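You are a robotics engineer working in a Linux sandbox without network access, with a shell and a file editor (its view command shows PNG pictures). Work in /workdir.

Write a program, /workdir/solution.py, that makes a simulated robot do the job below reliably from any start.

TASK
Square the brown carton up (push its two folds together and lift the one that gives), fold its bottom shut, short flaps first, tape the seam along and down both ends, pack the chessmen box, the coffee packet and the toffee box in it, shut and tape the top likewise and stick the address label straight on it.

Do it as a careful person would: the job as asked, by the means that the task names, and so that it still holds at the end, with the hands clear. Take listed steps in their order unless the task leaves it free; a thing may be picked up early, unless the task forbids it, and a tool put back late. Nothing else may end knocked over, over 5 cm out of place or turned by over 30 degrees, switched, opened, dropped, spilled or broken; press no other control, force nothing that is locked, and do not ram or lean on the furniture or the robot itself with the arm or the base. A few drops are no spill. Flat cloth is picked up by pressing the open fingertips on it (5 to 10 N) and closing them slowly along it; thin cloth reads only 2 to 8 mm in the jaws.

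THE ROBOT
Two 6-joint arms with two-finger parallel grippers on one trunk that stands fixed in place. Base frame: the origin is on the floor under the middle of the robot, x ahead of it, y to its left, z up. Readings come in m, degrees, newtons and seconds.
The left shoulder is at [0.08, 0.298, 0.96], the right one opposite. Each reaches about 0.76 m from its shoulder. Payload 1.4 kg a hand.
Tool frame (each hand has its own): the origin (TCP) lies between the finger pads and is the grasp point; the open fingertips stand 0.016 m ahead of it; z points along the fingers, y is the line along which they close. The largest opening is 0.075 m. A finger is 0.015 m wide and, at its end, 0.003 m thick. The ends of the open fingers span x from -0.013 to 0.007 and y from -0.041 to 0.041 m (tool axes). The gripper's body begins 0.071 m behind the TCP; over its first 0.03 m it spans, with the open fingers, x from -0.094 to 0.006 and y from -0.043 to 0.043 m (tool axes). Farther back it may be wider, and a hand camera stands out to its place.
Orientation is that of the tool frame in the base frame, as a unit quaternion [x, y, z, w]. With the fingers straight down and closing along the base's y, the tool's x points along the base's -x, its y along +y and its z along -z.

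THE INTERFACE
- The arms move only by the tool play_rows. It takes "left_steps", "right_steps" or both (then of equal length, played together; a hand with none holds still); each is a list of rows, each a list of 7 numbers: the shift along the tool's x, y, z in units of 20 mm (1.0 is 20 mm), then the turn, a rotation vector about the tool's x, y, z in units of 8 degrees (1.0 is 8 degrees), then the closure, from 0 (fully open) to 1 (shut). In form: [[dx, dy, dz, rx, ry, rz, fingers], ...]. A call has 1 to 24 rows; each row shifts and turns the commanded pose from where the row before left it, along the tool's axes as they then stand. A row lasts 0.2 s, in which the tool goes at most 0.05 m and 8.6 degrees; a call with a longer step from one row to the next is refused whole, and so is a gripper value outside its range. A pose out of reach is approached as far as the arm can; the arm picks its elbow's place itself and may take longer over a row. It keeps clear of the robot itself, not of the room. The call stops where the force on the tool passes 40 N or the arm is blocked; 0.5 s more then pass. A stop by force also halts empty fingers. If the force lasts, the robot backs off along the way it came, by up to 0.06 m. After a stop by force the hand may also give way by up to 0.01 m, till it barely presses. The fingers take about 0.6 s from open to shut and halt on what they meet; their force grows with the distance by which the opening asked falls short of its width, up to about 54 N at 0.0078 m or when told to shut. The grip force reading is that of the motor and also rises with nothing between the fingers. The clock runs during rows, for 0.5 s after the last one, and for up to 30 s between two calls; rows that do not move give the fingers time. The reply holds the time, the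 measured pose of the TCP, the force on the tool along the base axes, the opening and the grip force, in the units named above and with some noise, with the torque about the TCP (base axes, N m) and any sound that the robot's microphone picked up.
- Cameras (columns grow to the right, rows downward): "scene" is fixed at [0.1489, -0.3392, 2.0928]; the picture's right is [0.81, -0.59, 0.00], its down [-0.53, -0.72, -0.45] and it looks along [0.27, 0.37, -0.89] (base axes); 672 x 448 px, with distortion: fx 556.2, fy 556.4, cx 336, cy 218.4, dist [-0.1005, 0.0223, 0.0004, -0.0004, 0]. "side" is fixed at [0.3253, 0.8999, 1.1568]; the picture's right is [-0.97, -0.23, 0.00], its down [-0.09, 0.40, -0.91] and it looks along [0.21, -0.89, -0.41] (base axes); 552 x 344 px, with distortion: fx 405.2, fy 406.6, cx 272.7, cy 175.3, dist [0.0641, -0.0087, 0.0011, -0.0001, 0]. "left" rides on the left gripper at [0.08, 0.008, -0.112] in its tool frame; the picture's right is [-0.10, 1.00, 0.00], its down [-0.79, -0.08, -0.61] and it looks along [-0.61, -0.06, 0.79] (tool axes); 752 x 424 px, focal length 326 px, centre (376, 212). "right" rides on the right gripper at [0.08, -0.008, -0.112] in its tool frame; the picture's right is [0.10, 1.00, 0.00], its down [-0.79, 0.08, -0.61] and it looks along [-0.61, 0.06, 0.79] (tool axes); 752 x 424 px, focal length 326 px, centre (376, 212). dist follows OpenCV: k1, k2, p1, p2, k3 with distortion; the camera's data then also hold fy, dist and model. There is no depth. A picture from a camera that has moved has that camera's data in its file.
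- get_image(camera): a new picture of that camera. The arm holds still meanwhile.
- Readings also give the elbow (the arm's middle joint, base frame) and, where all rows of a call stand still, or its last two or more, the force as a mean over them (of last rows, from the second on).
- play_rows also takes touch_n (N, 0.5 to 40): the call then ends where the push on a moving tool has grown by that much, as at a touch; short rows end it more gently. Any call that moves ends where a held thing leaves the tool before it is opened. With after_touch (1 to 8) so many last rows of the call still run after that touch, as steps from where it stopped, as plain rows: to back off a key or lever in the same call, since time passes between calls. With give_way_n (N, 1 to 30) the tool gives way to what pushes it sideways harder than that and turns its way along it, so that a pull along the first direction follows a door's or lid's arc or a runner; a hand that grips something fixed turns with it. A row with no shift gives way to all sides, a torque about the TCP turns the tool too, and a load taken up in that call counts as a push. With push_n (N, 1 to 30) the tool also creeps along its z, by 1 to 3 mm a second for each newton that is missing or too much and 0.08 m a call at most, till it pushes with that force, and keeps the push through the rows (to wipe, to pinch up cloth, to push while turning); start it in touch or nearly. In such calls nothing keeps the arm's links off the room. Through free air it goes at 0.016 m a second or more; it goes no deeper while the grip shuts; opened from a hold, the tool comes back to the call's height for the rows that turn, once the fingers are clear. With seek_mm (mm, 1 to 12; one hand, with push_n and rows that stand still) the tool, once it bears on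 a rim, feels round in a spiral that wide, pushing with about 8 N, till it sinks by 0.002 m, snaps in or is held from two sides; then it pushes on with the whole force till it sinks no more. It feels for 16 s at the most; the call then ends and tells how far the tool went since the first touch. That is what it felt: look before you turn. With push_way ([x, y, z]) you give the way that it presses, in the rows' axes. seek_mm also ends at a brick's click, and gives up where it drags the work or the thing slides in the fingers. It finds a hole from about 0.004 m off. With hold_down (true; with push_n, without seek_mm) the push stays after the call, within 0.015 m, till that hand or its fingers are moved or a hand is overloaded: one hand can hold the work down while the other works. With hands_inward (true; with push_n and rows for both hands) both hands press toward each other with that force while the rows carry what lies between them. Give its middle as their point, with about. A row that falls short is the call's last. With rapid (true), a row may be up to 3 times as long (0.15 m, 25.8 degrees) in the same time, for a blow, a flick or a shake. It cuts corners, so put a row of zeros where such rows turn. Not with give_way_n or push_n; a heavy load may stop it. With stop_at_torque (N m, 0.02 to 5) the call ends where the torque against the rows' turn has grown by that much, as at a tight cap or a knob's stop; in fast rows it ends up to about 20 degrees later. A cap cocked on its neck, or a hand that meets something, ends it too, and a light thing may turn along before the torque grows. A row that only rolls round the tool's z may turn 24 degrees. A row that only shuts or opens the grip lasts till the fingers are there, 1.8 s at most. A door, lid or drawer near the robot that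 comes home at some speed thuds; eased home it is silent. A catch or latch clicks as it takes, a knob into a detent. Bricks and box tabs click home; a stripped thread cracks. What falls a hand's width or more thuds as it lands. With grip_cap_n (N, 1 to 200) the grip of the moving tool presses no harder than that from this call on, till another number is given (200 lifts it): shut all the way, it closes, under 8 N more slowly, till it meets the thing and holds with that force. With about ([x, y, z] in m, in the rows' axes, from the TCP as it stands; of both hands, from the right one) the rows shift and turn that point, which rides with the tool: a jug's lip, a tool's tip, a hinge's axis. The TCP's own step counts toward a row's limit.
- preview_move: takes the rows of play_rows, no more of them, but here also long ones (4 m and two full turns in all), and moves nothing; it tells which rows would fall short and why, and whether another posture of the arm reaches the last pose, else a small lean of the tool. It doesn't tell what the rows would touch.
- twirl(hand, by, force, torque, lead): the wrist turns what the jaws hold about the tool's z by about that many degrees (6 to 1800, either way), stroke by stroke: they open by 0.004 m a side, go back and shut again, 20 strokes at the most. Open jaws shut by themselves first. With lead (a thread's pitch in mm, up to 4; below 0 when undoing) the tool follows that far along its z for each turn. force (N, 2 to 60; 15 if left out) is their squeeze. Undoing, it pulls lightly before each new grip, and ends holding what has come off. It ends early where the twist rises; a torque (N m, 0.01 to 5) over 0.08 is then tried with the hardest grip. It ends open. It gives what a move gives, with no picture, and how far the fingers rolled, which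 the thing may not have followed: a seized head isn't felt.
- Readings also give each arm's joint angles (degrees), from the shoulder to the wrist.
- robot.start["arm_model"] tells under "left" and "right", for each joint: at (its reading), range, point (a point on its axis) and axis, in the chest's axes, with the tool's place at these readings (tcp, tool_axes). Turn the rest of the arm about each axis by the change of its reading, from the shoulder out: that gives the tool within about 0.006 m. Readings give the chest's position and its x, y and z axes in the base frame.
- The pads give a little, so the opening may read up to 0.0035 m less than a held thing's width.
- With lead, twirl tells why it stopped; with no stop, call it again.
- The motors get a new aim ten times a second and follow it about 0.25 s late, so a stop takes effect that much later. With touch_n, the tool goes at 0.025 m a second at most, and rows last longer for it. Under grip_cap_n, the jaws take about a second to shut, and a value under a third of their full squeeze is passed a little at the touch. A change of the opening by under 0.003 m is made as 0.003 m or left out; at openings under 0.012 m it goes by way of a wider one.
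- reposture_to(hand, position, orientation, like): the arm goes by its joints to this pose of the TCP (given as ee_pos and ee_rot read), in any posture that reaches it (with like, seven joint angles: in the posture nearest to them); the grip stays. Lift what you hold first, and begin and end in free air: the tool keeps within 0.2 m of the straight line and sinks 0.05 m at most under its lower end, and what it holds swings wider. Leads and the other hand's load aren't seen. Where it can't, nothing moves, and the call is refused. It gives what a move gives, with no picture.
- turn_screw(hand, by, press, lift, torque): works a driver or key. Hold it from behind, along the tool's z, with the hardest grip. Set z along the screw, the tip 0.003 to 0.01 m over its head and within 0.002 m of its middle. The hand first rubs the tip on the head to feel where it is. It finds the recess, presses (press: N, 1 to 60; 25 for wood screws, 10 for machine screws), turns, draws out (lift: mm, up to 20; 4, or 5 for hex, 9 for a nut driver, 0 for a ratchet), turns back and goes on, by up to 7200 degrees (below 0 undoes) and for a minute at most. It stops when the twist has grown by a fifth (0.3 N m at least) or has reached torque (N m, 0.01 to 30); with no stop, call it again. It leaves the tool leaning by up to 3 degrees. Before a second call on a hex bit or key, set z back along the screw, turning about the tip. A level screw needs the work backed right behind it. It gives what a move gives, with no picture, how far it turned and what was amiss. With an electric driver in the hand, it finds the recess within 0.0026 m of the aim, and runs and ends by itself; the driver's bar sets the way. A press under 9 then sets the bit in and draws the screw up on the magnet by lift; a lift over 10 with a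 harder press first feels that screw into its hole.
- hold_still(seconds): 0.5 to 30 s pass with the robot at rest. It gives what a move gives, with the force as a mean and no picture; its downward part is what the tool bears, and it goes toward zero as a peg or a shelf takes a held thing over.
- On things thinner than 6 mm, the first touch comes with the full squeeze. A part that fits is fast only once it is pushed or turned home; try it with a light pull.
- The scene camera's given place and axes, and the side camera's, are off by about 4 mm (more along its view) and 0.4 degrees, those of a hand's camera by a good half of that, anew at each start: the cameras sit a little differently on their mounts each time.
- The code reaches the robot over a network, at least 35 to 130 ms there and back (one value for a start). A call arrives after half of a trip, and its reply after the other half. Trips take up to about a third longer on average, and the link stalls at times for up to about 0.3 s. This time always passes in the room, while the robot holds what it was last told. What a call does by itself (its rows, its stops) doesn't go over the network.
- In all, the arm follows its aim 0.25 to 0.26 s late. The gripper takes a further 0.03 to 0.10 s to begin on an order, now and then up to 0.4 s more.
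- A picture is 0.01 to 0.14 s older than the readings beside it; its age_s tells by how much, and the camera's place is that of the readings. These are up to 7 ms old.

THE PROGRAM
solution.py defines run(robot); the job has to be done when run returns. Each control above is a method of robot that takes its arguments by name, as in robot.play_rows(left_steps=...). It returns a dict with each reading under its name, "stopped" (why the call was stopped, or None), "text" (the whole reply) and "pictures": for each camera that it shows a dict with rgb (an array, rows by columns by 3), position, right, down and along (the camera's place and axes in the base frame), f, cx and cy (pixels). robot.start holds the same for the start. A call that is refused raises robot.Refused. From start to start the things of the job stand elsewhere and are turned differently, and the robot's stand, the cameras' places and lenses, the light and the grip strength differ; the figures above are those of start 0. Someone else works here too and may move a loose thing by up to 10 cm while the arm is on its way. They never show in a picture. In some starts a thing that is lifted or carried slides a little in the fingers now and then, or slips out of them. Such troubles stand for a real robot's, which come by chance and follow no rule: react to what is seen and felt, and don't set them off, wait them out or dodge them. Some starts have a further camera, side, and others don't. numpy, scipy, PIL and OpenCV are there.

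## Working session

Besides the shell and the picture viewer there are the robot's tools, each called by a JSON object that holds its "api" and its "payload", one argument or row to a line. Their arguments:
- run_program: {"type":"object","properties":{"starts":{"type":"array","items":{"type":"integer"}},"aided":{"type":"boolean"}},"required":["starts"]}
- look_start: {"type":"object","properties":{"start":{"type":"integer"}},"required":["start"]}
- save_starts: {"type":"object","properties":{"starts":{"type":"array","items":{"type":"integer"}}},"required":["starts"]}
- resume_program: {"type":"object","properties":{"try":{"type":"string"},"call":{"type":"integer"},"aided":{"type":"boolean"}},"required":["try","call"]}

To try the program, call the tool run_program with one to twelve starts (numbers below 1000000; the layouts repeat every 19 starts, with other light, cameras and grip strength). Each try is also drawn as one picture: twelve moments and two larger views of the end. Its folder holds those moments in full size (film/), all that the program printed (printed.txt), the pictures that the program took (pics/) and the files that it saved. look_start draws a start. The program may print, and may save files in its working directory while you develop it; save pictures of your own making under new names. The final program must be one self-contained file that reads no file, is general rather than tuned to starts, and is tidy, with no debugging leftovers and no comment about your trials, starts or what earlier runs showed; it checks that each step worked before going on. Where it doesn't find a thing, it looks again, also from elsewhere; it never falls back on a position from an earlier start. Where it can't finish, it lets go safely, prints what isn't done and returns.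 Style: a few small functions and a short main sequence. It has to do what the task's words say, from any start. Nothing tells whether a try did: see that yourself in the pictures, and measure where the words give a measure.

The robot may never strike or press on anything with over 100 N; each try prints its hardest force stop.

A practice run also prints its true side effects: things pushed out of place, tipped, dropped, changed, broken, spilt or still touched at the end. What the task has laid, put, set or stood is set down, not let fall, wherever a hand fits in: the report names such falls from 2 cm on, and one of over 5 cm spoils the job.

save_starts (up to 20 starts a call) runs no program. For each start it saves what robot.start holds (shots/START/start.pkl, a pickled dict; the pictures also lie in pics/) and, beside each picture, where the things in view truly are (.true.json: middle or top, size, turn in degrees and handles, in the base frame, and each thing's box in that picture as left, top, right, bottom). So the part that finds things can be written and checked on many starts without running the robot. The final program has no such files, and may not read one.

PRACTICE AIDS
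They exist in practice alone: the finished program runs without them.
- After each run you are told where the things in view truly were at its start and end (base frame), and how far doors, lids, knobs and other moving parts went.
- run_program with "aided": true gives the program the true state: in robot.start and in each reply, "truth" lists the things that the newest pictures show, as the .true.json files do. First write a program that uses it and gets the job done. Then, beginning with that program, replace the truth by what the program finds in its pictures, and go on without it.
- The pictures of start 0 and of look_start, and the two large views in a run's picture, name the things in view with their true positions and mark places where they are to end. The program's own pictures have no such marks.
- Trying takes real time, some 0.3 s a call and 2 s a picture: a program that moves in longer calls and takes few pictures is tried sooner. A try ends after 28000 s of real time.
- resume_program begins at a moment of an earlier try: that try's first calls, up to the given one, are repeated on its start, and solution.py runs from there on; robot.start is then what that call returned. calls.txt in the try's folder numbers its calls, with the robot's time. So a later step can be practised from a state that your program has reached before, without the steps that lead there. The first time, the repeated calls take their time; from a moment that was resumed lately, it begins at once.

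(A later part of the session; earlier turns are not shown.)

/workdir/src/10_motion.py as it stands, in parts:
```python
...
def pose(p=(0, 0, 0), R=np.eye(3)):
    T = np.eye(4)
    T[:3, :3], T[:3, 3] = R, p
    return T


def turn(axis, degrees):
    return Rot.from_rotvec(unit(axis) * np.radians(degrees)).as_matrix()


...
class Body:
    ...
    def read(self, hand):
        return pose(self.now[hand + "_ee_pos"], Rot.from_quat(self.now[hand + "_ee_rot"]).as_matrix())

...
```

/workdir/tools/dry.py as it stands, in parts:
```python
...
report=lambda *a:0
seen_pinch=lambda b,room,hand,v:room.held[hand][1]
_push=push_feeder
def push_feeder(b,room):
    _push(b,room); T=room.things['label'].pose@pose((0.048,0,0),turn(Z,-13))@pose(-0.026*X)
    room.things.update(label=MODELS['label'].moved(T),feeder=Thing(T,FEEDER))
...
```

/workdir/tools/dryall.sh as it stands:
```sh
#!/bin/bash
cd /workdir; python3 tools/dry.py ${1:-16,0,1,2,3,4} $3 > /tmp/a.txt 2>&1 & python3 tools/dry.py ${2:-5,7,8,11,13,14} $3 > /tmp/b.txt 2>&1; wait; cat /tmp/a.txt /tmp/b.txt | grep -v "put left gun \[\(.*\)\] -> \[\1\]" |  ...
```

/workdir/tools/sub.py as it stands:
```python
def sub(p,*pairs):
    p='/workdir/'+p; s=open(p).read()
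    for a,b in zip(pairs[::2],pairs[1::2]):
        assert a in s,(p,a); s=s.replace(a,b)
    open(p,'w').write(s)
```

```bash
cd /workdir; ls -t runs | head -5; df -h . /tmp | cat; du -sh runs; python3 -c "import solution; print('ok')"; wc solution.py; free -m; ps aux --sort=-%cpu | head -5
```

```text
085_start71
085_start68
085_start89
085_start86
085_start83
Filesystem      Size  Used Avail Use% Mounted on
/dev/vda        252G  8.0G   74G  10% /
/dev/vda        252G  8.0G   74G  10% /
6.4G	runs
ok
  2201  14189 109329 solution.py
               total        used        free      shared  buff/cache   available
Mem:            3984         384        3526          13         320        3600
Swap:              0           0           0
USER       PID %CPU %MEM    VSZ   RSS TTY      STAT START   TIME COMMAND
root     12458  0.3  0.0      0     0 ?        I     2026   2:35 [kdamond.0]
root         1  0.2  0.3  67184 15140 ?        S<Ll  2026   4:21 /process_api --firecracker-init --addr 0.0.0.0:2024 --max-ws-buffer-size 32768 --block-local-connections --log-vsock-port 5002 --control-vsock-port 5001 --listen-vsock-port 2024 --tcp-readiness-only --auth-required
root        15  0.0  0.0      0     0 ?        I     2026   0:05 [rcu_preempt]
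```

{"api": "run_program", "payload": {
  "starts": [4,83,89,71],
  "aided": true
}}

```text
start 4: the program ran to its end; ended at 310 s after 177 calls; force stops 0; side effects: parcel label is still touched; picture: runs/087_start4/film.png
truly, at the start (base frame, m): brown carton middle [0.325, 0.24, 0.742], turned -90.0 degrees; chessmen box middle [0.47, -0.14, 0.761], turned 0.0 degrees; brown carton inside top [0.28, 0.24, 0.818], turned -90.0 degrees; coffee packet middle [0.452, -0.257, 0.76], turned 89.0 degrees; toffee box middle [0.553, -0.035, 0.757], turned 98.0 degrees; address label middle [0.255, -0.205, 0.815], turned -90.0 degrees; brown carton left wall middle [0.325, 0.275, 0.748], turned to 2.0 degrees (shut 90.0, open 0.0); brown carton left bottom flap middle [0.24, 0.275, 0.748], turned to 0.0 degrees (shut 90.0, open 0.0); brown carton front bottom flap middle [0.236, 0.24, 0.742], turned to 0.0 degrees (shut 90.0, open 0.0); brown carton left top flap middle [0.41, 0.275, 0.748], turned to 0.0 degrees (shut 90.0, open 0.0); brown carton front top flap middle [0.414, 0.24, 0.742], turned to 0.0 degrees (shut 90.0, open 0.0); brown carton back wall middle [0.325, 0.09, 0.751], turned to 178.0 degrees (shut 90.0, open 0.0); brown carton back bottom flap middle [0.236, 0.09, 0.751], turned to 0.0 degrees (shut 90.0, open 0.0); brown carton back top flap middle [0.414, 0.09, 0.751], turned to 0.0 degrees (shut 90.0, open 0.0); label feeder middle [0.281, -0.205, 0.777], turned -90.0 degrees; brown carton right top flap middle [0.41, 0.055, 0.744], turned to -0.0 degrees (shut 90.0, open 0.0)
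truly, at the end (base frame, m): brown carton middle [0.325, 0.24, 0.742], turned -90.0 degrees; chessmen box middle [0.47, -0.14, 0.761], turned 0.0 degrees; brown carton inside top [0.28, 0.24, 0.818], turned -90.0 degrees; coffee packet middle [0.452, -0.257, 0.76], turned 89.0 degrees; toffee box middle [0.553, -0.035, 0.757], turned 98.0 degrees; address label middle [0.301, -0.205, 0.892], turned -72.0 degrees; label feeder middle [0.309, -0.203, 0.777], turned -72.0 degrees; brown carton left wall middle [0.325, 0.275, 0.748], turned to 2.0 degrees (shut 90.0, open 0.0); brown carton left bottom flap middle [0.24, 0.275, 0.748], turned to 0.0 degrees (shut 90.0, open 0.0); brown carton left top flap middle [0.41, 0.275, 0.748], turned to 0.0 degrees (shut 90.0, open 0.0); brown carton front bottom flap middle [0.236, 0.24, 0.742], turned to 0.0 degrees (shut 90.0, open 0.0); red tape gun middle [0.404, 0.489, 0.769], turned 10.0 degrees; brown carton front top flap middle [0.414, 0.24, 0.742], turned to 0.0 degrees (shut 90.0, open 0.0); brown carton right bottom flap middle [0.24, 0.055, 0.744], turned to -0.0 degrees (shut 90.0, open 0.0); brown carton right wall middle [0.325, 0.055, 0.744], turned to 2.0 degrees (shut 90.0, open 0.0); brown carton right top flap middle [0.41, 0.055, 0.744], turned to -0.0 degrees (shut 90.0, open 0.0)
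truly, parts that move: brown carton left wall turns from 90 (shut) to 0 (open) degrees: 2 at the start, 2 to 2 on the way, 2 at the end; brown carton left bottom flap turns from 90 (shut) to 0 (open) degrees: 0 at the start, 0 to 0 on the way, 0 at the end; brown carton front bottom flap turns from 90 (shut) to 0 (open) degrees: 0 at the start, 0 to 0 on the way, 0 at the end; brown carton left top flap turns from 90 (shut) to 0 (open) degrees: 0 at the start, 0 to 0 on the way, 0 at the end; brown carton front top flap turns from 90 (shut) to 0 (open) degrees: 0 at the start, 0 to 0 on the way, 0 at the end; brown carton back wall turns from 90 (shut) to 0 (open) degrees: 178 at the start, 178 to 178 on the way, 178 at the end; brown carton back bottom flap turns from 90 (shut) to 0 (open) degrees: 0 at the start, 0 to 0 on the way, 0 at the end; brown carton back top flap turns from 90 (shut) to 0 (open) degrees: 0 at the start, 0 to 0 on the way, 0 at the end

start 83: the program ran to its end; ended at 365 s after 211 calls; force stops 0; side effects: parcel label is still touched; picture: runs/087_start83/film.png
truly, at the start (base frame, m): brown carton middle [0.311, 0.161, 0.742], turned -43.0 degrees; chessmen box middle [0.506, -0.302, 0.761], turned -9.0 degrees; brown carton inside top [0.28, 0.129, 0.818], turned -43.0 degrees; coffee packet middle [0.605, -0.117, 0.76], turned -26.0 degrees; toffee box middle [0.466, -0.136, 0.757], turned -14.0 degrees; address label middle [0.257, -0.204, 0.815], turned -85.0 degrees; brown carton left wall middle [0.285, 0.185, 0.748], turned to 2.0 degrees (shut 90.0, open 0.0); brown carton left bottom flap middle [0.227, 0.123, 0.748], turned to 0.0 degrees (shut 90.0, open 0.0); brown carton front bottom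 flap middle [0.25, 0.096, 0.742], turned to 0.0 degrees (shut 90.0, open 0.0); brown carton left top flap middle [0.343, 0.247, 0.748], turned to 0.0 degrees (shut 90.0, open 0.0); brown carton front top flap middle [0.372, 0.226, 0.742], turned to 0.0 degrees (shut 90.0, open 0.0); brown carton back wall middle [0.42, 0.058, 0.751], turned to 178.0 degrees (shut 90.0, open 0.0); brown carton back bottom flap middle [0.359, -0.006, 0.751], turned to 0.0 degrees (shut 90.0, open 0.0); brown carton back top flap middle [0.481, 0.123, 0.751], turned to 0.0 degrees (shut 90.0, open 0.0); brown carton right wall middle [0.445, 0.034, 0.744], turned to 2.0 degrees (shut 90.0, open 0.0); brown carton right bottom flap middle [0.387, -0.028, 0.744], turned to -0.0 degrees (shut 90.0, open 0.0)
truly, at the end (base frame, m): brown carton middle [0.311, 0.161, 0.742], turned -43.0 degrees; chessmen box middle [0.506, -0.302, 0.761], turned -9.0 degrees; brown carton inside top [0.28, 0.129, 0.818], turned -43.0 degrees; coffee packet middle [0.605, -0.117, 0.76], turned -26.0 degrees; toffee box middle [0.466, -0.136, 0.757], turned -14.0 degrees; address label middle [0.31, -0.202, 0.892], turned -61.0 degrees; label feeder middle [0.318, -0.198, 0.777], turned -62.0 degrees; brown carton right bottom flap middle [0.387, -0.028, 0.744], turned to -0.0 degrees (shut 90.0, open 0.0); brown carton left top flap middle [0.343, 0.247, 0.748], turned to 0.0 degrees (shut 90.0, open 0.0); brown carton back bottom flap middle [0.359, -0.006, 0.751], turned to 0.0 degrees (shut 90.0, open 0.0); brown carton front top flap middle [0.372, 0.226, 0.742], turned to 0.0 degrees (shut 90.0, open 0.0); brown carton left wall middle [0.285, 0.185, 0.748], turned to 2.0 degrees (shut 90.0, open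 0.0); red tape gun middle [0.4, 0.515, 0.769], turned 28.0 degrees; brown carton left bottom flap middle [0.227, 0.123, 0.748], turned to 0.0 degrees (shut 90.0, open 0.0); brown carton back wall middle [0.42, 0.058, 0.751], turned to 178.0 degrees (shut 90.0, open 0.0); brown carton front bottom flap middle [0.25, 0.096, 0.742], turned to 0.0 degrees (shut 90.0, open 0.0)
truly, parts that move: brown carton left wall turns from 90 (shut) to 0 (open) degrees: 2 at the start, 2 to 2 on the way, 2 at the end; brown carton left bottom flap turns from 90 (shut) to 0 (open) degrees: 0 at the start, 0 to 0 on the way, 0 at the end; brown carton front bottom flap turns from 90 (shut) to 0 (open) degrees: 0 at the start, 0 to 0 on the way, 0 at the end; brown carton left top flap turns from 90 (shut) to 0 (open) degrees: 0 at the start, 0 to 0 on the way, 0 at the end; brown carton front top flap turns from 90 (shut) to 0 (open) degrees: 0 at the start, 0 to 0 on the way, 0 at the end; brown carton back wall turns from 90 (shut) to 0 (open) degrees: 178 at the start, 178 to 178 on the way, 178 at the end; brown carton back bottom flap turns from 90 (shut) to 0 (open) degrees: 0 at the start, 0 to 0 on the way, 0 at the end; brown carton back top flap turns from 90 (shut) to 0 (open) degrees: 0 at the start, 0 to 0 on the way, 0 at the end

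start 89: the program ran to its end; ended at 268 s after 154 calls; force stops 0; side effects: parcel label is still touched; picture: runs/087_start89/film.png
truly, at the start (base frame, m): brown carton middle [0.458, 0.29, 0.742], turned -99.0 degrees; chessmen box middle [0.437, -0.001, 0.761], turned 173.0 degrees; brown carton inside top [0.414, 0.297, 0.818], turned -99.0 degrees; coffee packet middle [0.569, -0.125, 0.76], turned 24.0 degrees; toffee box middle [0.449, -0.171, 0.757], turned 67.0 degrees; address label middle [0.256, -0.09, 0.815], turned -79.0 degrees; brown carton front bottom flap middle [0.37, 0.304, 0.742], turned to 0.0 degrees (shut 90.0, open 0.0); brown carton back bottom flap middle [0.346, 0.156, 0.751], turned to 0.0 degrees (shut 90.0, open 0.0); brown carton left bottom flap middle [0.38, 0.338, 0.748], turned to 0.0 degrees (shut 90.0, open 0.0); brown carton right bottom flap middle [0.345, 0.12, 0.744], turned to -0.0 degrees (shut 90.0, open 0.0); brown carton back wall middle [0.434, 0.142, 0.751], turned to 178.0 degrees (shut 90.0, open 0.0); brown carton left wall middle [0.464, 0.324, 0.748], turned to 2.0 degrees (shut 90.0, open 0.0); brown carton front top flap middle [0.546, 0.275, 0.742], turned to 0.0 degrees (shut 90.0, open 0.0); brown carton left top flap middle [0.548, 0.311, 0.748], turned to 0.0 degrees (shut 90.0, open 0.0); brown carton back top flap middle [0.522, 0.127, 0.751], turned to 0.0 degrees (shut 90.0, open 0.0); label feeder middle [0.281, -0.085, 0.777], turned -79.0 degrees
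truly, at the end (base frame, m): brown carton middle [0.458, 0.29, 0.742], turned -99.0 degrees; chessmen box middle [0.437, -0.001, 0.761], turned 173.0 degrees; brown carton inside top [0.414, 0.297, 0.818], turned -99.0 degrees; coffee packet middle [0.569, -0.125, 0.76], turned 24.0 degrees; toffee box middle [0.449, -0.171, 0.757], turned 67.0 degrees; address label middle [0.303, -0.083, 0.889], turned -67.0 degrees; label feeder middle [0.305, -0.078, 0.777], turned -65.0 degrees; brown carton left bottom flap middle [0.38, 0.338, 0.748], turned to 0.0 degrees (shut 90.0, open 0.0); brown carton front bottom flap middle [0.37, 0.304, 0.742], turned to 0.0 degrees (shut 90.0, open 0.0); brown carton right bottom flap middle [0.345, 0.12, 0.744], turned to -0.0 degrees (shut 90.0, open 0.0); brown carton left wall middle [0.464, 0.324, 0.748], turned to 2.0 degrees (shut 90.0, open 0.0); brown carton back bottom flap middle [0.346, 0.156, 0.751], turned to 0.0 degrees (shut 90.0, open 0.0); brown carton back wall middle [0.434, 0.142, 0.751], turned to 178.0 degrees (shut 90.0, open 0.0); brown carton left top flap middle [0.548, 0.311, 0.748], turned to 0.0 degrees (shut 90.0, open 0.0); brown carton front top flap middle [0.546, 0.275, 0.742], turned to 0.0 degrees (shut 90.0, open 0.0); red tape gun middle [0.448, 0.586, 0.769], turned 2.0 degrees
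truly, parts that move: brown carton front bottom flap turns from 90 (shut) to 0 (open) degrees: 0 at the start, 0 to 0 on the way, 0 at the end; brown carton back bottom flap turns from 90 (shut) to 0 (open) degrees: 0 at the start, 0 to 0 on the way, 0 at the end; brown carton left bottom flap turns from 90 (shut) to 0 (open) degrees: 0 at the start, 0 to 0 on the way, 0 at the end; brown carton right bottom flap turns from 90 (shut) to 0 (open) degrees: -0 at the start, -0 to -0 on the way, -0 at the end; brown carton back wall turns from 90 (shut) to 0 (open) degrees: 178 at the start, 178 to 178 on the way, 178 at the end; brown carton left wall turns from 90 (shut) to 0 (open) degrees: 2 at the start, 2 to 2 on the way, 2 at the end; brown carton front top flap turns from 90 (shut) to 0 (open) degrees: 0 at the start, 0 to 0 on the way, 0 at the end; brown carton left top flap turns from 90 (shut) to 0 (open) degrees: 0 at the start, 0 to 0 on the way, 0 at the end

start 71: the program ran to its end; ended at 379 s after 242 calls; force stops 0; side effects: parcel label is still touched; picture: runs/087_start71/film.png
truly, at the start (base frame, m): brown carton middle [0.356, 0.195, 0.742], turned -103.0 degrees; chessmen box middle [0.469, -0.153, 0.761], turned 91.0 degrees; brown carton inside top [0.313, 0.205, 0.818], turned -103.0 degrees; coffee packet middle [0.48, -0.323, 0.76], turned 38.0 degrees; toffee box middle [0.509, 0.021, 0.757], turned -3.0 degrees; address label middle [0.23, -0.177, 0.815], turned -94.0 degrees; brown carton left wall middle [0.364, 0.229, 0.748], turned to 2.0 degrees (shut 90.0, open 0.0); brown carton left bottom flap middle [0.282, 0.249, 0.748], turned to 0.0 degrees (shut 90.0, open 0.0); brown carton front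 bottom flap middle [0.27, 0.215, 0.742], turned to 0.0 degrees (shut 90.0, open 0.0); brown carton left top flap middle [0.447, 0.21, 0.748], turned to 0.0 degrees (shut 90.0, open 0.0); brown carton front top flap middle [0.443, 0.175, 0.742], turned to 0.0 degrees (shut 90.0, open 0.0); brown carton back wall middle [0.322, 0.049, 0.751], turned to 178.0 degrees (shut 90.0, open 0.0); brown carton back bottom flap middle [0.236, 0.07, 0.751], turned to 0.0 degrees (shut 90.0, open 0.0); brown carton back top flap middle [0.408, 0.029, 0.751], turned to 0.0 degrees (shut 90.0, open 0.0); brown carton right wall middle [0.314, 0.015, 0.744], turned to 2.0 degrees (shut 90.0, open 0.0); brown carton right bottom flap middle [0.231, 0.034, 0.744], turned to -0.0 degrees (shut 90.0, open 0.0)
truly, at the end (base frame, m): brown carton middle [0.356, 0.195, 0.742], turned -103.0 degrees; chessmen box middle [0.469, -0.153, 0.761], turned 91.0 degrees; brown carton inside top [0.313, 0.205, 0.818], turned -103.0 degrees; coffee packet middle [0.48, -0.323, 0.76], turned 38.0 degrees; toffee box middle [0.509, 0.021, 0.757], turned -3.0 degrees; address label middle [0.284, -0.183, 0.891], turned -70.0 degrees; label feeder middle [0.292, -0.18, 0.777], turned -70.0 degrees; red tape gun middle [0.357, 0.451, 0.769], turned 10.0 degrees; brown carton left bottom flap middle [0.282, 0.249, 0.748], turned to 0.0 degrees (shut 90.0, open 0.0); brown carton right wall middle [0.314, 0.015, 0.744], turned to 2.0 degrees (shut 90.0, open 0.0); brown carton left wall middle [0.364, 0.229, 0.748], turned to 2.0 degrees (shut 90.0, open 0.0); brown carton right bottom flap middle [0.231, 0.034, 0.744], turned to -0.0 degrees (shut 90.0, open 0.0); brown carton front bottom flap middle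 [0.27, 0.215, 0.742], turned to 0.0 degrees (shut 90.0, open 0.0); brown carton back wall middle [0.322, 0.049, 0.751], turned to 178.0 degrees (shut 90.0, open 0.0); brown carton left top flap middle [0.447, 0.21, 0.748], turned to 0.0 degrees (shut 90.0, open 0.0); brown carton back top flap middle [0.408, 0.029, 0.751], turned to 0.0 degrees (shut 90.0, open 0.0)
truly, parts that move: brown carton left wall turns from 90 (shut) to 0 (open) degrees: 2 at the start, 2 to 2 on the way, 2 at the end; brown carton left bottom flap turns from 90 (shut) to 0 (open) degrees: 0 at the start, 0 to 0 on the way, 0 at the end; brown carton front bottom flap turns from 90 (shut) to 0 (open) degrees: 0 at the start, 0 to 0 on the way, 0 at the end; brown carton left top flap turns from 90 (shut) to 0 (open) degrees: 0 at the start, 0 to 0 on the way, 0 at the end; brown carton front top flap turns from 90 (shut) to 0 (open) degrees: 0 at the start, 0 to 0 on the way, 0 at the end; brown carton back wall turns from 90 (shut) to 0 (open) degrees: 178 at the start, 178 to 178 on the way, 178 at the end; brown carton back bottom flap turns from 90 (shut) to 0 (open) degrees: 0 at the start, 0 to 0 on the way, 0 at the end; brown carton back top flap turns from 90 (shut) to 0 (open) degrees: 0 at the start, 0 to 0 on the way, 0 at the end
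```

```bash
cd /workdir && for d in runs/087_*; do echo $d; grep -v "^ *$" $d/printed.txt | grep -v "  see " | cut -c1-170 | tail -16; done; python3 - <<'E'
exec(open('tools/sub.py').read())
sub('tools/dry.py','''_push=push_feeder
def push_feeder(b,room):
    _push(b,room); T=room.things['label'].pose@pose((0.048,0,0),turn(Z,-13))@pose(-0.026*X)''','''_push=turn_feeder
def turn_feeder(b,room,d):
    _push(b,room,d); T=room.things['label'].pose@pose((0.026+0.55*d,0,0),turn(Z,360*d))@pose(-0.026*X)''','seen_pinch=lambda b,room,hand,v:room.held[hand][1]','seen_pinch=lambda b,room,v:room.held["right"][1]')
E
cat tools/dryall.sh
```

```text
runs/087_start4
calibrated 0.98 [ 0.1  0.3  0.3  0.2 -0.8  1.6] [ 6.4  1.8 -0.9  0.2 -0.1 -0. ] [ 0.6 -0.1 -0.  -2.5  3.7  2.9] [-11.    1.8  -1.2   0.4   0.    0. ]
calibrated 0.96 [-0.   0.2  0.3  0.4 -0.7  1.1] [ 6.1  1.6 -1.3 -0.1  0.1  0. ] [ 0.8 -0.  -0.  -2.5  3.8  3.1] [-9.   2.  -0.1  0.3  0.2  0. ]
start 79 ([0.255, -0.205, 0.815], -90.0, 0) [0.281, -0.205, 0.777] -90.0
push feeder 0.02 (1.0, 0.08) [  5.  30. -85.]
pushed [ 5. -6. -2.] F=[-15.  -5.  11.] o=0.0 91 ([0.262, -0.207, 0.815], -86.0, 0) [0.288, -0.205, 0.777] -86.0
push feeder 0.02 (1.0, 0.08) [  5.  30. -85.]
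pushed [ 7. -6. -3.] F=[-15.  -4.  10.] o=0.0 111 ([0.269, -0.209, 0.815], -81.0, 0) [0.295, -0.205, 0.777] -81.0
push feeder 0.02 (1.0, 0.08) [  5.  30. -85.]
pushed [ 7. -6. -3.] F=[-16.  -4.   4.] o=0.0 131 ([0.276, -0.21, 0.815], -77.0, 0) [0.302, -0.204, 0.777] -77.0
push feeder 0.02 (1.0, 0.08) [  5.  30. -85.]
pushed [ 9. -5. -3.] F=[-12.  -6.   6.] o=0.0 150 ([0.285, -0.211, 0.815], -72.0, 0) [0.309, -0.203, 0.777] -72.0
label 55 38 40 -90
under [ 1. -0. -2.] F=[-0. -1. -2.] o=0.0444 167 ([0.285, -0.211, 0.815], -72.0, 0) [0.309, -0.203, 0.777] -72.0
pinched [3. 1. 3.] F=[ 1. -1. -0.] o=0.0003 172 ([0.288, -0.21, 0.827], -72.0, 0) [0.309, -0.203, 0.777] -72.0
taken 177 ([0.301, -0.205, 0.892], -72.0, 49) [0.309, -0.203, 0.777] -72.0
runs/087_start71
push feeder 0.02 (1.0, 0.08) [  5.  30. -55.]
pushed [58. -7. -8.] F=[-2.  1.  2.] o=0.0 123 ([0.244, -0.185, 0.815], -84.0, 0) [0.27, -0.182, 0.777] -84.0
push feeder 0.02 (1.0, 0.08) [  5.  30. -70.]
pushed [ 6. -6. -2.] F=[-17.  -5.   7.] o=0.0 141 ([0.249, -0.186, 0.815], -81.0, 0) [0.275, -0.182, 0.777] -81.0
push feeder 0.02 (1.0, 0.08) [  5.  30. -85.]
pushed [ 7. -6. -2.] F=[-15.  -4.   4.] o=0.0 160 ([0.256, -0.188, 0.815], -77.0, 0) [0.282, -0.182, 0.777] -77.0
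push feeder 0.016 (1.0, 0.08) [  5.  30. -85.]
pushed [ 7. -3. -1.] F=[-14.  -7.   6.] o=0.0 179 ([0.261, -0.188, 0.815], -74.0, 0) [0.286, -0.181, 0.777] -74.0
push feeder 0.01 (1.0, 0.08) [  5.  30. -85.]
pushed [12. -4. -2.] F=[-7. -7.  2.] o=0.0 197 ([0.265, -0.189, 0.815], -72.0, 0) [0.289, -0.18, 0.777] -72.0
push feeder 0.006 (1.0, 0.08) [  5.  30. -85.]
pushed [13. -2. -2.] F=[-14.  -6.   6.] o=0.0 215 ([0.268, -0.189, 0.815], -70.0, 0) [0.292, -0.18, 0.777] -70.0
label 65 38 32 -90
under [-0.  0. -2.] F=[ 1. -0. -3.] o=0.0439 232 ([0.268, -0.189, 0.815], -70.0, 0) [0.292, -0.18, 0.777] -70.0
pinched [2. 1. 4.] F=[ 1. -0.  1.] o=0.0001 237 ([0.271, -0.188, 0.827], -70.0, 0) [0.292, -0.18, 0.777] -70.0
taken 242 ([0.284, -0.183, 0.891], -70.0, 49) [0.292, -0.18, 0.777] -70.0
runs/087_start83
calibrated 0.97 [ 0.2 -0.4 -0.2 -2.5  1.8 -2.7] [-10.5  -1.5  -0.7   0.2   0.2  -0. ] [-0.6  0.1  0.7 -0.4 -2.8  1.9] [ 4.4 -0.8 -0.4 -0.  -0.2 -0. ]
start 81 ([0.257, -0.204, 0.815], -85.0, 0) [0.283, -0.202, 0.777] -85.0
push feeder 0.02 (1.0, 0.08) [  5.  30. -85.]
pushed [ 8. -7. -2.] F=[-14.  -9.   9.] o=0.0 93 ([0.265, -0.206, 0.815], -80.0, 0) [0.291, -0.202, 0.777] -80.0
push feeder 0.02 (1.0, 0.08) [  5.  30. -85.]
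pushed [ 8. -7. -3.] F=[-15.  -5.   6.] o=0.0 113 ([0.273, -0.208, 0.815], -76.0, 0) [0.298, -0.201, 0.777] -76.0
push feeder 0.02 (1.0, 0.08) [  5.  30. -85.]
pushed [ 9. -8. -3.] F=[-14.  -5.   6.] o=0.0 131 ([0.28, -0.209, 0.815], -71.0, 0) [0.305, -0.2, 0.777] -71.0
push feeder 0.018 (1.0, 0.08) [  5.  30. -85.]
pushed [11. -6. -3.] F=[-13.  -7.   6.] o=0.0 149 ([0.288, -0.21, 0.815], -67.0, 0) [0.311, -0.199, 0.777] -67.0
push feeder 0.02 (1.0, 0.08) [  5.  30. -85.]
pushed [11. -7. -3.] F=[-14.  -6.   7.] o=0.0 167 ([0.296, -0.21, 0.815], -62.0, 0) [0.318, -0.197, 0.777] -62.0
label 50 38 40 -90
under [ 1.  0. -2.] F=[-0. -1. -1.] o=0.0438 201 ([0.296, -0.21, 0.815], -62.0, 0) [0.318, -0.197, 0.777] -62.0
pinched [2. 2. 5.] F=[-1.  0.  0.] o=0.0003 206 ([0.299, -0.208, 0.827], -62.0, 0) [0.318, -0.197, 0.777] -62.0
taken 211 ([0.31, -0.202, 0.892], -61.0, 49) [0.318, -0.198, 0.777] -62.0
runs/087_start89
calibrated 0.95 [ 0.4  0.   0.5 -1.4  0.2  0.6] [-1.1 -1.   4.   0.4  0.2 -0. ] [ 0.3 -0.5  0.3  1.7  2.  -2.3] [ 6.5  1.9 -4.5  0.2  0.1  0. ]
calibrated 0.94 [ 0.4 -0.1  0.5 -1.2  0.2  0.4] [-0.4  1.1  2.   0.2  0.1 -0. ] [ 0.4 -0.3  0.2  1.8  2.1 -2.1] [ 8.3  3.4 -2.4  0.2  0.3  0. ]
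start 80 ([0.256, -0.09, 0.815], -79.0, 0) [0.281, -0.085, 0.777] -79.0
push feeder 0.02 (1.0, 0.08) [  5.  30. -85.]
pushed [ 5. -3.  0.] F=[-18.  -6.   9.] o=0.0 91 ([0.264, -0.091, 0.815], -74.0, 0) [0.289, -0.084, 0.777] -74.0
push feeder 0.02 (1.0, 0.08) [  5.  30. -85.]
pushed [ 7. -4. -0.] F=[-16.  -8.   6.] o=0.0 109 ([0.272, -0.091, 0.815], -70.0, 0) [0.296, -0.082, 0.777] -70.0
push feeder 0.02 (1.0, 0.08) [  5.  30. -85.]
pushed [ 8. -3. -0.] F=[-14.  -9.   6.] o=0.0 127 ([0.28, -0.091, 0.815], -65.0, 0) [0.304, -0.08, 0.777] -65.0
label 55 38 40 -90
under [-0.  0.  0.] F=[ 2. -1. -2.] o=0.044 144 ([0.28, -0.091, 0.815], -65.0, 0) [0.304, -0.08, 0.777] -65.0
pinched [-3.  2.  9.] F=[-1. -2.  3.] o=0.0003 149 ([0.284, -0.087, 0.827], -65.0, 0) [0.305, -0.078, 0.777] -65.0
taken 154 ([0.303, -0.083, 0.889], -67.0, 49) [0.305, -0.078, 0.777] -65.0
#!/bin/bash
cd /workdir; python3 tools/dry.py ${1:-16,0,1,2,3,4} $3 > /tmp/a.txt 2>&1 & python3 tools/dry.py ${2:-5,7,8,11,13,14} $3 > /tmp/b.txt 2>&1; wait; cat /tmp/a.txt /tmp/b.txt | grep -v "put left gun \[\(.*\)\] -> \[\1\]" | grep -v "span\|low way 0\|bring right 0\|label off\|arms=[89](address\|arms=2[01]\|put left gun\|hangs\|rows\|^ *[0-9]* shut and tape .*s arms=1[5-9](tape:[0-9a-z:/]*) *$" | sed 's/chessmen box/chess/; s/coffee packet/coffee/; s/toffee box/toffee/; s/place //; s/ \+/ /g; s/0\././g; s/\[ /[/g; s/put right/R/; s/put left/L/' | tr '\n' ';' | sed 's/#### layout/\n##/g'; echo
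```

```bash
cd /workdir && time timeout 560 tools/dryall.sh 11,14,0,4 13,8,5,7
```

```text
## 11;work [.44 .09] 48 (.9, .25);lying [.46 .08] 109 (.99, .16);packing [.42 .22] 48 (.29, .0);flat [.44 .18] -2 .12 False (1.0, .6); drag left right carton [.52 .21] -90 -> [.44 .18] -92; drag right chess [.78 -.11] -76 -> [.6 -.01] -76; L chess [.6 -.01] -> [.46 .02] -120 (.52, .26); 8 pack the chess 5s room=2(r fetch:64/drag:95) ; drag right coffee [.63 -.19] -90 -> [.61 -.19] -90; R coffee [.61 -.19] -> [.42 . ] 20 (.27, .61); 9 pack the coffe 3s room=4(r shift:41/pick:52) ; drag left toffee [.75 .07] -11 -> [.63 -.01] -11; L toffee [.63 -.01] -> [.5 .04] 40 (.46, .27);label 50 30 32 -90; sight (.99, -.4); 12 stick the labe 1s room=-33(r address:159/take_label:96) ;
## 14;work [.4 .11] 48 (1.0, .09);lying [.45 .09] 115 (1.0, .16);packing [.38 .24] 48 (.61, .0);flat [.42 .12] -2 .08 False (1.0, .54); R chess [.47 -.15] -> [.48 -.16] 30 (1.0, .08); R toffee [.51 .02] -> [.6 -.24] 0 (.48, .24); drag left right carton [.34 .12] -104 -> [.42 .14] -92; 2 lay the carton 13s ; R chess [.48 -.16] -> [.42 -.06] 20 (1.0, .08); R coffee [.48 -.32] -> [.4 -.06] 40 (1.0, .17); R toffee [.6 -.24] -> [.38 -.02] 0 (.55, .24);push feeder .02 (.99, .17) [1. 1. -4.];push feeder .02 (1.0, .08) [5. 3. -55.];push feeder .018 (1.0, .08) [5. 3. -85.];push feeder .008 (1.0, .08) [5. 3. -85.]; drag left right carton [.4 .11] 48 -> [.4 .1] 40;label 65 38 40 -90; sight (1.0, -.3); 12 stick the labe 14s room=-33(r address:159/take_label:96) ;
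## 0;work [.4 .13] 48 (.82, .0);lying [.42 .14] 109 (1.0, .22);packing [.38 .26] 48 (.91, .0);flat [.42 .26] -2 .2 False (.8, .71); drag left right carton [.47 .23] -106 -> [.4 .26] -84; low way 1 (1.0, .15); L chess [.65 -.04] -> [.46 .08] 20 (.92, .7); R coffee [.63 -.2 ] -> [.44 .06] 0 (.32, .63); 9 pack the coffe 2s room=5(r shift:41/pick:52) ; L toffee [.68 .18] -> [.54 .16] 40 (.44, .23);label 50 30 40 -90; sight (1.0, -.4); 12 stick the labe 1s room=-33(r address:159/take_label:96) ;
## 4;work [.4 .11] 48 (.99, .09);lying [.45 .1 ] 109 (1.0, .12);packing [.38 .24] 48 (.84, .0);flat [.44 .12] -2 .08 False (1.0, .56); R chess [.47 -.14] -> [.32 -.36] 0 (.97, .16); R toffee [.56 -.04] -> [.56 -.16] -90 (.39, .21); drag left right carton [.33 .17] -90 -> [.44 .12] -92; 2 lay the carton 10s ; R chess [.32 -.36] -> [.32 -.06] 0 (1.0, .18); R coffee [.45 -.25] -> [.42 -.06] -120 (1.0, .15); R toffee [.56 -.16] -> [.48 -.04] -100 (.55, .15);push feeder .02 (1.0, .08) [5. 3. -85.];push feeder .02 (1.0, .08) [5. 3. -85.];label 60 38 32 -90; sight (1.0, -.4); 12 stick the labe 1s room=-33(r address:159/take_label:96) ;
## 13;work [.4 .14] 48 (.76, .05);lying [.44 .12] 115 (1.0, .11);packing [.38 .27] 48 (.85, .0);flat [.42 .18] -2 .08 False (1.0, .5); R chess [.44 -. ] -> [.36 -.28] 180 (.91, .52); drag left right carton [.44 .21] -100 -> [.4 .2] -84; R chess [.36 -.28] -> [.42 . ] -160 (1.0, .2); R coffee [.56 -.13] -> [.46 -.02] 40 (1.0, .16); R toffee [.44 -.17] -> [.42 -.06] 60 (.79, .09);push feeder .02 (1.0, .08) [5. 3. -85.];push feeder .02 (1.0, .08) [5. 3. -85.];label 55 38 40 -90; sight (1.0, -.4); 12 stick the labe 1s room=-33(r address:159/take_label:96) ;
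## 8;work [.4 .11] 48 (.96, .09);lying [.46 .11] 109 (1.0, .18);packing [.38 .24] 48 (1.0, .0);flat [.4 .22] -2 .12 False (.99, .66); drag left right carton [.52 .16] -107 -> [.4 .22] -92; R chess [.69 -.23] -> [.52 .1 ] 60 (.47, .68); R coffee [.53 -.28] -> [.42 .02] 0 (1.0, .23); drag left toffee [.67 .07] -85 -> [.61 .09] -85; L toffee [.61 .09] -> [.54 .08] -100 (.47, .18);label 50 30 40 -90; sight (1.0, -.4); 12 stick the labe 1s room=-33(r address:159/take_label:96) ;
## 5;work [.41 .14] 48 (.73, .06);lying [.43 .16] 109 (1.0, .26);packing [.39 .27] 48 (.88, .0);flat [.4 .22] 6 .16 False (.93, .71); R toffee [.53 -. ] -> [.52 -.24] 30 (.57, .6); drag left right carton [.3 .22] -113 -> [.4 .22] -84; 2 lay the carton 11s ; R chess [.56 -.13] -> [.42 .04] 160 (1.0, .19); R coffee [.32 -.34] -> [.34 .04] 0 (1.0, .24); R toffee [.52 -.24] -> [.38 .04] 20 (.66, .2);push feeder .02 (1.0, .08) [5. 3. -7.];push feeder .02 (1.0, .08) [5. 3. -85.];label 50 38 40 -90; sight (1.0, -.4); 12 stick the labe 1s room=-33(r address:159/take_label:96) ;
## 7;work [.41 .11] 48 (1.0, .1);lying [.45 .09] 115 (1.0, .11);packing [.39 .24] 48 (.58, .0);flat [.42 .14] 6 .08 False (1.0, .58); R toffee [.47 -.13] -> [.48 -.16] 0 (.82, .04); drag left right carton [.37 .11] -43 -> [.42 .14] -84; R chess [.51 -.3 ] -> [.44 -.06] 20 (1.0, .19); R coffee [.6 -.11] -> [.46 -.04] 20 (.8, .23); R toffee [.48 -.16] -> [.36 -.04] 0 (.82, .1);push feeder .02 (1.0, .08) [5. 3. -85.];push feeder .02 (1.0, .08) [5. 3. -85.];push feeder .018 (1.0, .08) [5. 3. -85.];label 50 38 40 -90; sight (.92, -.4); 12 stick the labe 1s room=-33(r address:159/take_label:96) ;
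real	1m56.517s
user	3m31.836s
sys	0m0.424s
```

```bash
cd /workdir && cat src/55_goods.py src/70_places.py src/30_hand.py
```

```text
ANYWHERE = grid(range(24, 65, 4), range(-44, 77, 4), range(0, 180, 30))
ACROSS = (-0.034, 0.026, 0)


def unpacked(room):
    return sorted((name for name in GOODS if name in room.things), key=lambda name: room.things[name].pose[0, 3])


def brick_grip(good, azimuth, lean, along=0.0, tilt=0):
    """The tool's pose in a good's frame, with the jaws across its width."""
    return spun(Z, azimuth) @ pose((along, 0, good.size[2] / 2 - 0.006 - 0.00015 * max(lean, 0)), turn(X, tilt) @ leaning(0, lean))


def grips_on(room, name):
    """The hands and grips, with handicaps, that can take a good where it lies."""
    good = room.things[name]
    grips = [(hand, brick_grip(good, azimuth, lean, -end * (good.size[0] / 2 - 0.025), tilt), 0.4 * end + lean / 400 + abs(tilt) / 30)
             for hand, azimuth, lean, end, tilt in product(HANDS, (0, 180), range(0, 51, 10), (0, 1), (0, -10, 10))]
    grips = [g for g in grips if room.body.arm[g[0]].solve(good.pose @ g[1])[1] > 3]
    return [(hand, grip, cost) for hand, grip, cost in grips if room.choose([({hand: from_above(grip, good.pose)}, 0, True)], (name,), 0.075)]


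def packing_grip(room, name, good):
    """Which way round the left hand can take a good with upright fingers, or None."""
    return room.choose([({"left": from_above(brick_grip(good, a, -1, 0.02), good.pose)}, 0, a) for a in (0, 180)], (name, "resting"), 0.075, least=0.3)


def shift(b, room, name, places, wanted):
    """Put a good on one of these places where it is as wanted; tells whether there was one."""
    good = room.things[name]
    places = sorted((up(T, good.pose[2, 3]) for T in places), key=partial(effort, good.pose))
    grips = sorted(grips_on(room, name), key=lambda g: g[2])[:24]
    places = islice((T for T in places if room.spare(good.moved(T), (name,), 0.015) > 0.03 and wanted(good.moved(T))), 60 * bool(grips))
    options = [({hand: from_above(grip, T, good.pose)}, cost + 0.2 * effort(T, good.pose), (hand, grip, T))
               for place in places for T in (place, place @ spun(Z, 180)) for hand, grip, cost in grips]
    chosen = room.choose(options, (name, "resting"), 0.075)
    if chosen:
        hand, grip, T = chosen
        pick(b, room, hand, name, grip)
        put(b, room, hand, T)
        find(b, room, name)
        rest(b, room, hand)
    return bool(chosen)


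def touches_on(room, name, *poses):
    """The hands, with spots on its top, that can press on a good where it lies and in these further poses."""
    good = room.things[name]
    touches = [(hand, (along, 0, good.size[2] / 2)) for along, hand in product((0, -0.025, 0.025), HANDS)]
    touches.sort(key=lambda touch: max(0.66, np.linalg.norm((at(good.pose, touch[1]) - room.body.arm[touch[0]].base)[:2])))
    return [(hand, spot) for hand, spot in touches if room.choose(pressers(hand, [at(T, spot) for T in (good.pose, *poses)]), ("fingers", name), 0)]


def fetch(b, room, name, wanted):
    """Draw a good that no hand can grip to where it is as wanted, with a fingertip on its top; tells whether there was a way."""
    good = room.things[name]
    least = min(0.005, room.spare(good, (name,)) - 0.003)
    for T in sorted(grid(range(-24, 0, 2), range(-16, 17, 2), [0]) @ good.pose, key=partial(effort, good.pose)) if touches_on(room, name) else ():
        way = [blend(good.pose, T, s) for s in (0.25, 0.5, 0.75, 1)]
        spare = [room.spare(good.moved(P), (name,)) for P in way]
        if spare[-1] > 0.025 and min(spare) > least and wanted(good.moved(T)) and (touches := touches_on(room, name, *way)):
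            drag(b, room, name, T, dict(touches[:1]), 5)
            return True
    return False


def lowered(carton, good, across, floor):
    """The left hand's pose with a good inside the open carton; near a wall it leans away from that."""
    tilt = np.interp(across, (ACROSS[0], 0, ACROSS[1]), (-12, 0, 4.5))
    R = turn(X, tilt) @ turn(Y, -11 * ramp(floor, 0.09, 0.2))
    return carton.pose @ pose((-0.014, across, floor + good.size[2] / 2 + 0.0005 * abs(tilt) - RIM[1]), R) @ brick_grip(good, 0, -1, 0.02)


def stow(b, room, name):
    """Set a good down in the open carton: the second goes beside the first and the third on top of both."""
    good, count = room.things[name], len(room.packed)
    across, floor = ACROSS[count], max(below.size[2] for below in room.packed) if count == 2 else 0
    pick(b, room, "left", name, brick_grip(good, packing_grip(room, name, good), -1, 0.02))
    room.travel("left", lowered(room.things["carton"], good, 0, 0.21), keep=0.02, speed=0.15, rest=1)
    inside = partial(lowered, confirm(b, room, "carton"), good)
    way = [inside(0, 0.2), inside(0, 0.14), inside(0, 0.09), inside(across, max(0.055, floor + 0.03))]
    b.move(left=way, speed=0.08)
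    b.move(left=inside(across, floor), speed=0.05)
    check(b, room, "down")
    if b.lag("left")[2] < 0.012:
        let_go(b, room, "left", good.size[1] + 0.007)
        room.packed.append(room.things.pop(name))
        way[-1] = back(b.goal["left"].T, 0.04)
    b.move(left=way[::-1], speed=0.08)
    check(b, room, "stowed")
    require(name not in room.things, f"the {name} doesn't go down in the carton")


def easy_to_grip(room, name, good):
    return len(grips_on(room.besides(**{name: good}), name)) > 4


def give_way(b, room, name, other):
    """Move the other good away from the line between this one and the middle of the table."""
    line = np.linspace(room.things[name].pose[:3, 3], (0.42, 0, TABLE), 12)

    def away(good):
        return distances(line, good.solid()).min() > 0.12 and easy_to_grip(room, other, good)

    if not grips_on(room, other):
        return fetch(b, room, other, partial(easy_to_grip, room, other))
    return not away(room.things[other]) and shift(b, room, other, ANYWHERE, away)


def pack(b, room, name):
    """Slide the open carton aside, get a good to where the left hand can take it upright, and stow it."""
    def handy(good, slack=0.01):
        return all(packing_grip(room, name, good.moved(pose((x, y, 0)) @ good.pose)) is not None for x, y in set(product((slack, -slack), repeat=2)))

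    for _ in range(8 * (name in room.things)):
        bring(b, room, room.places["packing"].pose)
        if handy(room.things[name], 0):
            return stow(b, room, name)
        require(shift(b, room, name, grid(range(26, 55, 2), range(-6, 31, 2), range(0, 180, 20)), handy)
                or not easy_to_grip(room, name, room.things[name]) and fetch(b, room, name, partial(easy_to_grip, room, name))
                or any(give_way(b, room, name, other) for other in unpacked(room) if other != name), f"the {name} is out of reach")
    require(name not in room.things, f"the {name} doesn't stay where it is put")


def reserve(room, name, ideal, spans, poses, skip, yaws=(0,), overhang=0.05):
    """Choose a place near the ideal one where this footprint has room and the hands reach these poses(place)."""
    ways = poses(np.eye(4))
    places = [pose(ideal[:3, 3]) @ T @ pose(R=ideal[:3, :3]) for T in grid(range(-5, 11), range(-7, 14), yaws)]
    options = [({h: T @ w for h, w in ways.items()}, 1.5 * effort(T, ideal), footprint(T, *spans)) for T in places]
    room.places[name] = require(room.choose(options, skip, 0.075, lambda place: room.spare(place, skip, overhang) > 0.01), f"there is no {name} place")
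    print("place", name, room.places[name].pose[:2, 3], round(heading(room.places[name].pose)), room.ease)  # dbg
    return room.places[name].pose


def working_poses(T):
    ways = dict(left=[], right=[at_ends(set_on(Carton(T), T).pose, away=0.025)[1].T])
    for c in (set_on(Carton(T), T), set_on(Carton(T, under=SHUT), T)):
        ways["left"] += [on_far_flap(c, 8).T, on_left_flap(c, -20).T, *roller_approach(c), roller(c, TAPING, -0.1, RADIUS, 72).T, roller(c, TAPING, END + 0.04, -0.04, 55).T,
                         roller(c, TAPING, END + 0.012, RADIUS, 45).T]
        ways["right"] += [astride(c, 100).T, holder(c, -0.02), *sidestep(c)]
    return ways


def lying_poses(T):
    lying = set_on(Carton(T), T @ spun(X, 90))
    left, right = at_ends(lying.pose, away=0.025)
    return dict(left=[left.T], right=[right.T, *scoop(lying.renamed(turn(Z, -90) @ LYING))])


def packing_poses(T):
    c = set_on(Carton(T, under=SHUT), T)
    return dict(left=[lowered(c, GOODS["chessmen box"], *p) for p in ((0, 0.21), (0, 0.14), (ACROSS[0], 0), (ACROSS[1], 0))], right=[c.flap(0) @ HOLD])


def plan_places(b, room):
    """Decide where the carton is squared, shut, laid on its side and packed."""
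    loose = ("carton", "gun", *(name for name in GOODS if grips_on(room, name)))
    work = reserve(room, "work", pose((0.4, 0.13, 0), turn(Z, 48)), [((-0.12, 0.12), (-0.085, 0.085)), ((-0.175, 0.175), (-0.03, 0.03))], working_poses, loose, (0, -4))
    reserve(room, "lying", pose(work[:3, 3] + (0.04, -0.02, -TABLE), turn(Z, 103)), [((-0.14, 0.14), (-0.07, 0.13))], lying_poses, loose, (-6, 0, 6, 12), 0.1)
    reserve(room, "packing", pose((-0.02, 0.13, -TABLE)) @ work, [((-0.12, 0.12), (-0.085, 0.085))], packing_poses, loose, overhang=0.07)
    T, shift, room.places["flat"] = squaring_place(room, loose)
    print("flat", T[:2, 3], round(heading(T) + 90), shift, T is room.things["carton"].pose, room.ease)  # dbg


def make_room(b, room):
    """Clear the carton's places, and move goods from where it would later stand in the way of the hands."""
    def aside(ways, good, margin=0.025, least=3):
        later = room.besides(**{"carton": set_on(Carton(np.eye(4), under=SHUT), room.places["packing"].pose), name: good})
        return min(between(good, place.solid()) for place in room.places.values()) > margin and len(ways(later, name)) >= least

    park_gun(b, room)
    for name in unpacked(room):
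        if aside(grips_on, room.things[name], 0.005, 2):
            continue
        if grips_on(room, name):
            require(shift(b, room, name, ANYWHERE, partial(aside, grips_on)) or aside(grips_on, room.things[name], 0, 0), f"there is no place for the {name}")
        elif not aside(touches_on, room.things[name], 0.005, 2):
            fetch(b, room, name, partial(aside, touches_on))


def grid(xs, ys, yaws):
    """Poses on the floor's plan; x and y are in centimetres."""
    turns = [turn(Z, yaw) for yaw in yaws]
    return [pose((x / 100, y / 100, 0), R) for x, y, R in product(xs, ys, turns)]


def effort(A, B):
    """A handicap for going from one pose to another."""
    return 3 * np.linalg.norm((A - B)[:2, 3]) + 0.25 * np.linalg.norm((A - B)[:3, :3])


def set_on(thing, T, lift=0.0):
    """The thing in this pose, but at the height where it rests on the table."""
    return thing.moved(up(T, TABLE + lift - thing.moved(T).boxes()[..., 2].min()))


def footprint(T, *spans):
    """A place on the table, as rectangles around a pose."""
    return Thing(up(T, TABLE - T[2, 3]), [block(x, y, (0, 0.15)) for x, y in spans])


def confirm(b, room, name, views=None):
    """Make sure, with the hand close by, that a thing is still where it was."""
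    before = room.things[name]
    if not locate(room, name, views or look(b), [before]):
        room.lost.add(name)
        raise Trouble(f"the {name} is out of sight")
    require(effort(before.pose, room.things[name].pose) < 0.1, f"the {name} has moved")
    return room.things[name]


def clamp(b, hand, width, force=200):
    b.grip(hand, 1, 6, grip_cap_n=force)
    require(0.85 * width - 0.002 < b.opening(hand) < width + 0.006, f"the {hand} hand has no proper grip")
    b.clamped[hand] = b.opening(hand)


def let_go(b, room, hand, gap):
    room.held.pop(hand, None)
    b.load[hand] = (0, Z)
    b.grip(hand, max(0, 1 - gap / 0.075), 3)


def pick(b, room, hand, name, grip):
    """Take the gun or a good from above and lift it a little."""
    weight, force = (2, 16) if name in GOODS else (3, 200)
    b.closure[hand] = 0 if name in GOODS else 0.3
    room.travel(hand, up(room.things[name].pose @ grip, 0.055), keep=0.02, rest=1)
    thing = confirm(b, room, name)
    b.move(**{hand: [up(thing.pose @ grip, 0.05), thing.pose @ grip]}, speed=0.07)
    clamp(b, hand, thing.size[1], force)
    check(b, room, "gripped")
    room.homes.setdefault(name, thing.pose)
    room.lost.add(name)
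    room.held[hand], b.load[hand] = (name, grip), (weight, at(inv(grip), thing.parts.mean((0, 1))))
    b.move(**{hand: up(thing.pose @ grip, 0.025)}, speed=0.08)


def put(b, room, hand, T):
    name, grip = room.held[hand]
    thing = set_on(room.things[name], T)
    room.travel(hand, up(thing.pose @ grip, 0.025), keep=0.015, speed=0.15)
    b.move(**{hand: thing.pose @ grip}, speed=0.05)
    check(b, room, "put")
    room.things[name] = thing
    let_go(b, room, hand, thing.size[1] + 0.03)
    b.move(**{hand: up(thing.pose @ grip, 0.055)}, speed=0.1)


def from_above(grip, *poses):
    return [up(T @ grip, z) for T in poses for z in (0.055, 0)]


def pressers(hand, points):
    """Options for pressing on these points with the edge of the shut fingers."""
    side = 1 if hand == "left" else -1
    for azimuth, tilt, facing in product(range(-30, 121, 15), (25, 40, 52, 62), (1, -1)):
        R = turn(Z, -side * azimuth) @ turn(Y, -tilt) @ turn(Z, 90 * facing) @ DOWN
        way = [tip(p, R, (0, -0.003 * facing, TIP)) for p in points]
        yield {hand: way + [back(way[0], 0.03), back(way[-1], 0.03)]}, tilt / 150 + abs(azimuth - 75) / 300, way


def drag(b, room, name, goal, spots, force):
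    """Slide a thing toward the goal by fingertips on these spots of it, pressed down with this force."""
    thing, ways = room.things[name], {}
    poses = [blend(thing.pose, goal, s) for s in np.linspace(0, 1, 5)]
    for hand, spot in spots.items():
        ways[hand] = require(room.choose(pressers(hand, [at(T, spot) for T in poses]), ("fingers", name), gap=0), f"the {name} is out of reach")
        b.closure[hand] = 1
        room.travel(hand, back(ways[hand][0], 0.03), keep=0.02, rest=1)
    confirm(b, room, name)
    room.things[name] = thing.moved(goal)
    b.move(**{h: [w[0], Step(w[0], -force * Z)] + [Step(B, force * (0.5 * unit((B - A)[:3, 3] + 1e-4 * Z) - Z)) for A, B in zip(w, w[1:])]
              for h, w in ways.items()}, speed=0.06)
    check(b, room, "dragged")
    b.move(**{h: [w[-1], back(w[-1], 0.03)] for h, w in ways.items()}, speed=0.08, rest=1)
    find(b, room, name, *(thing.moved(T) for T in poses[::-1]))
    rest(b, room, *spots)
```

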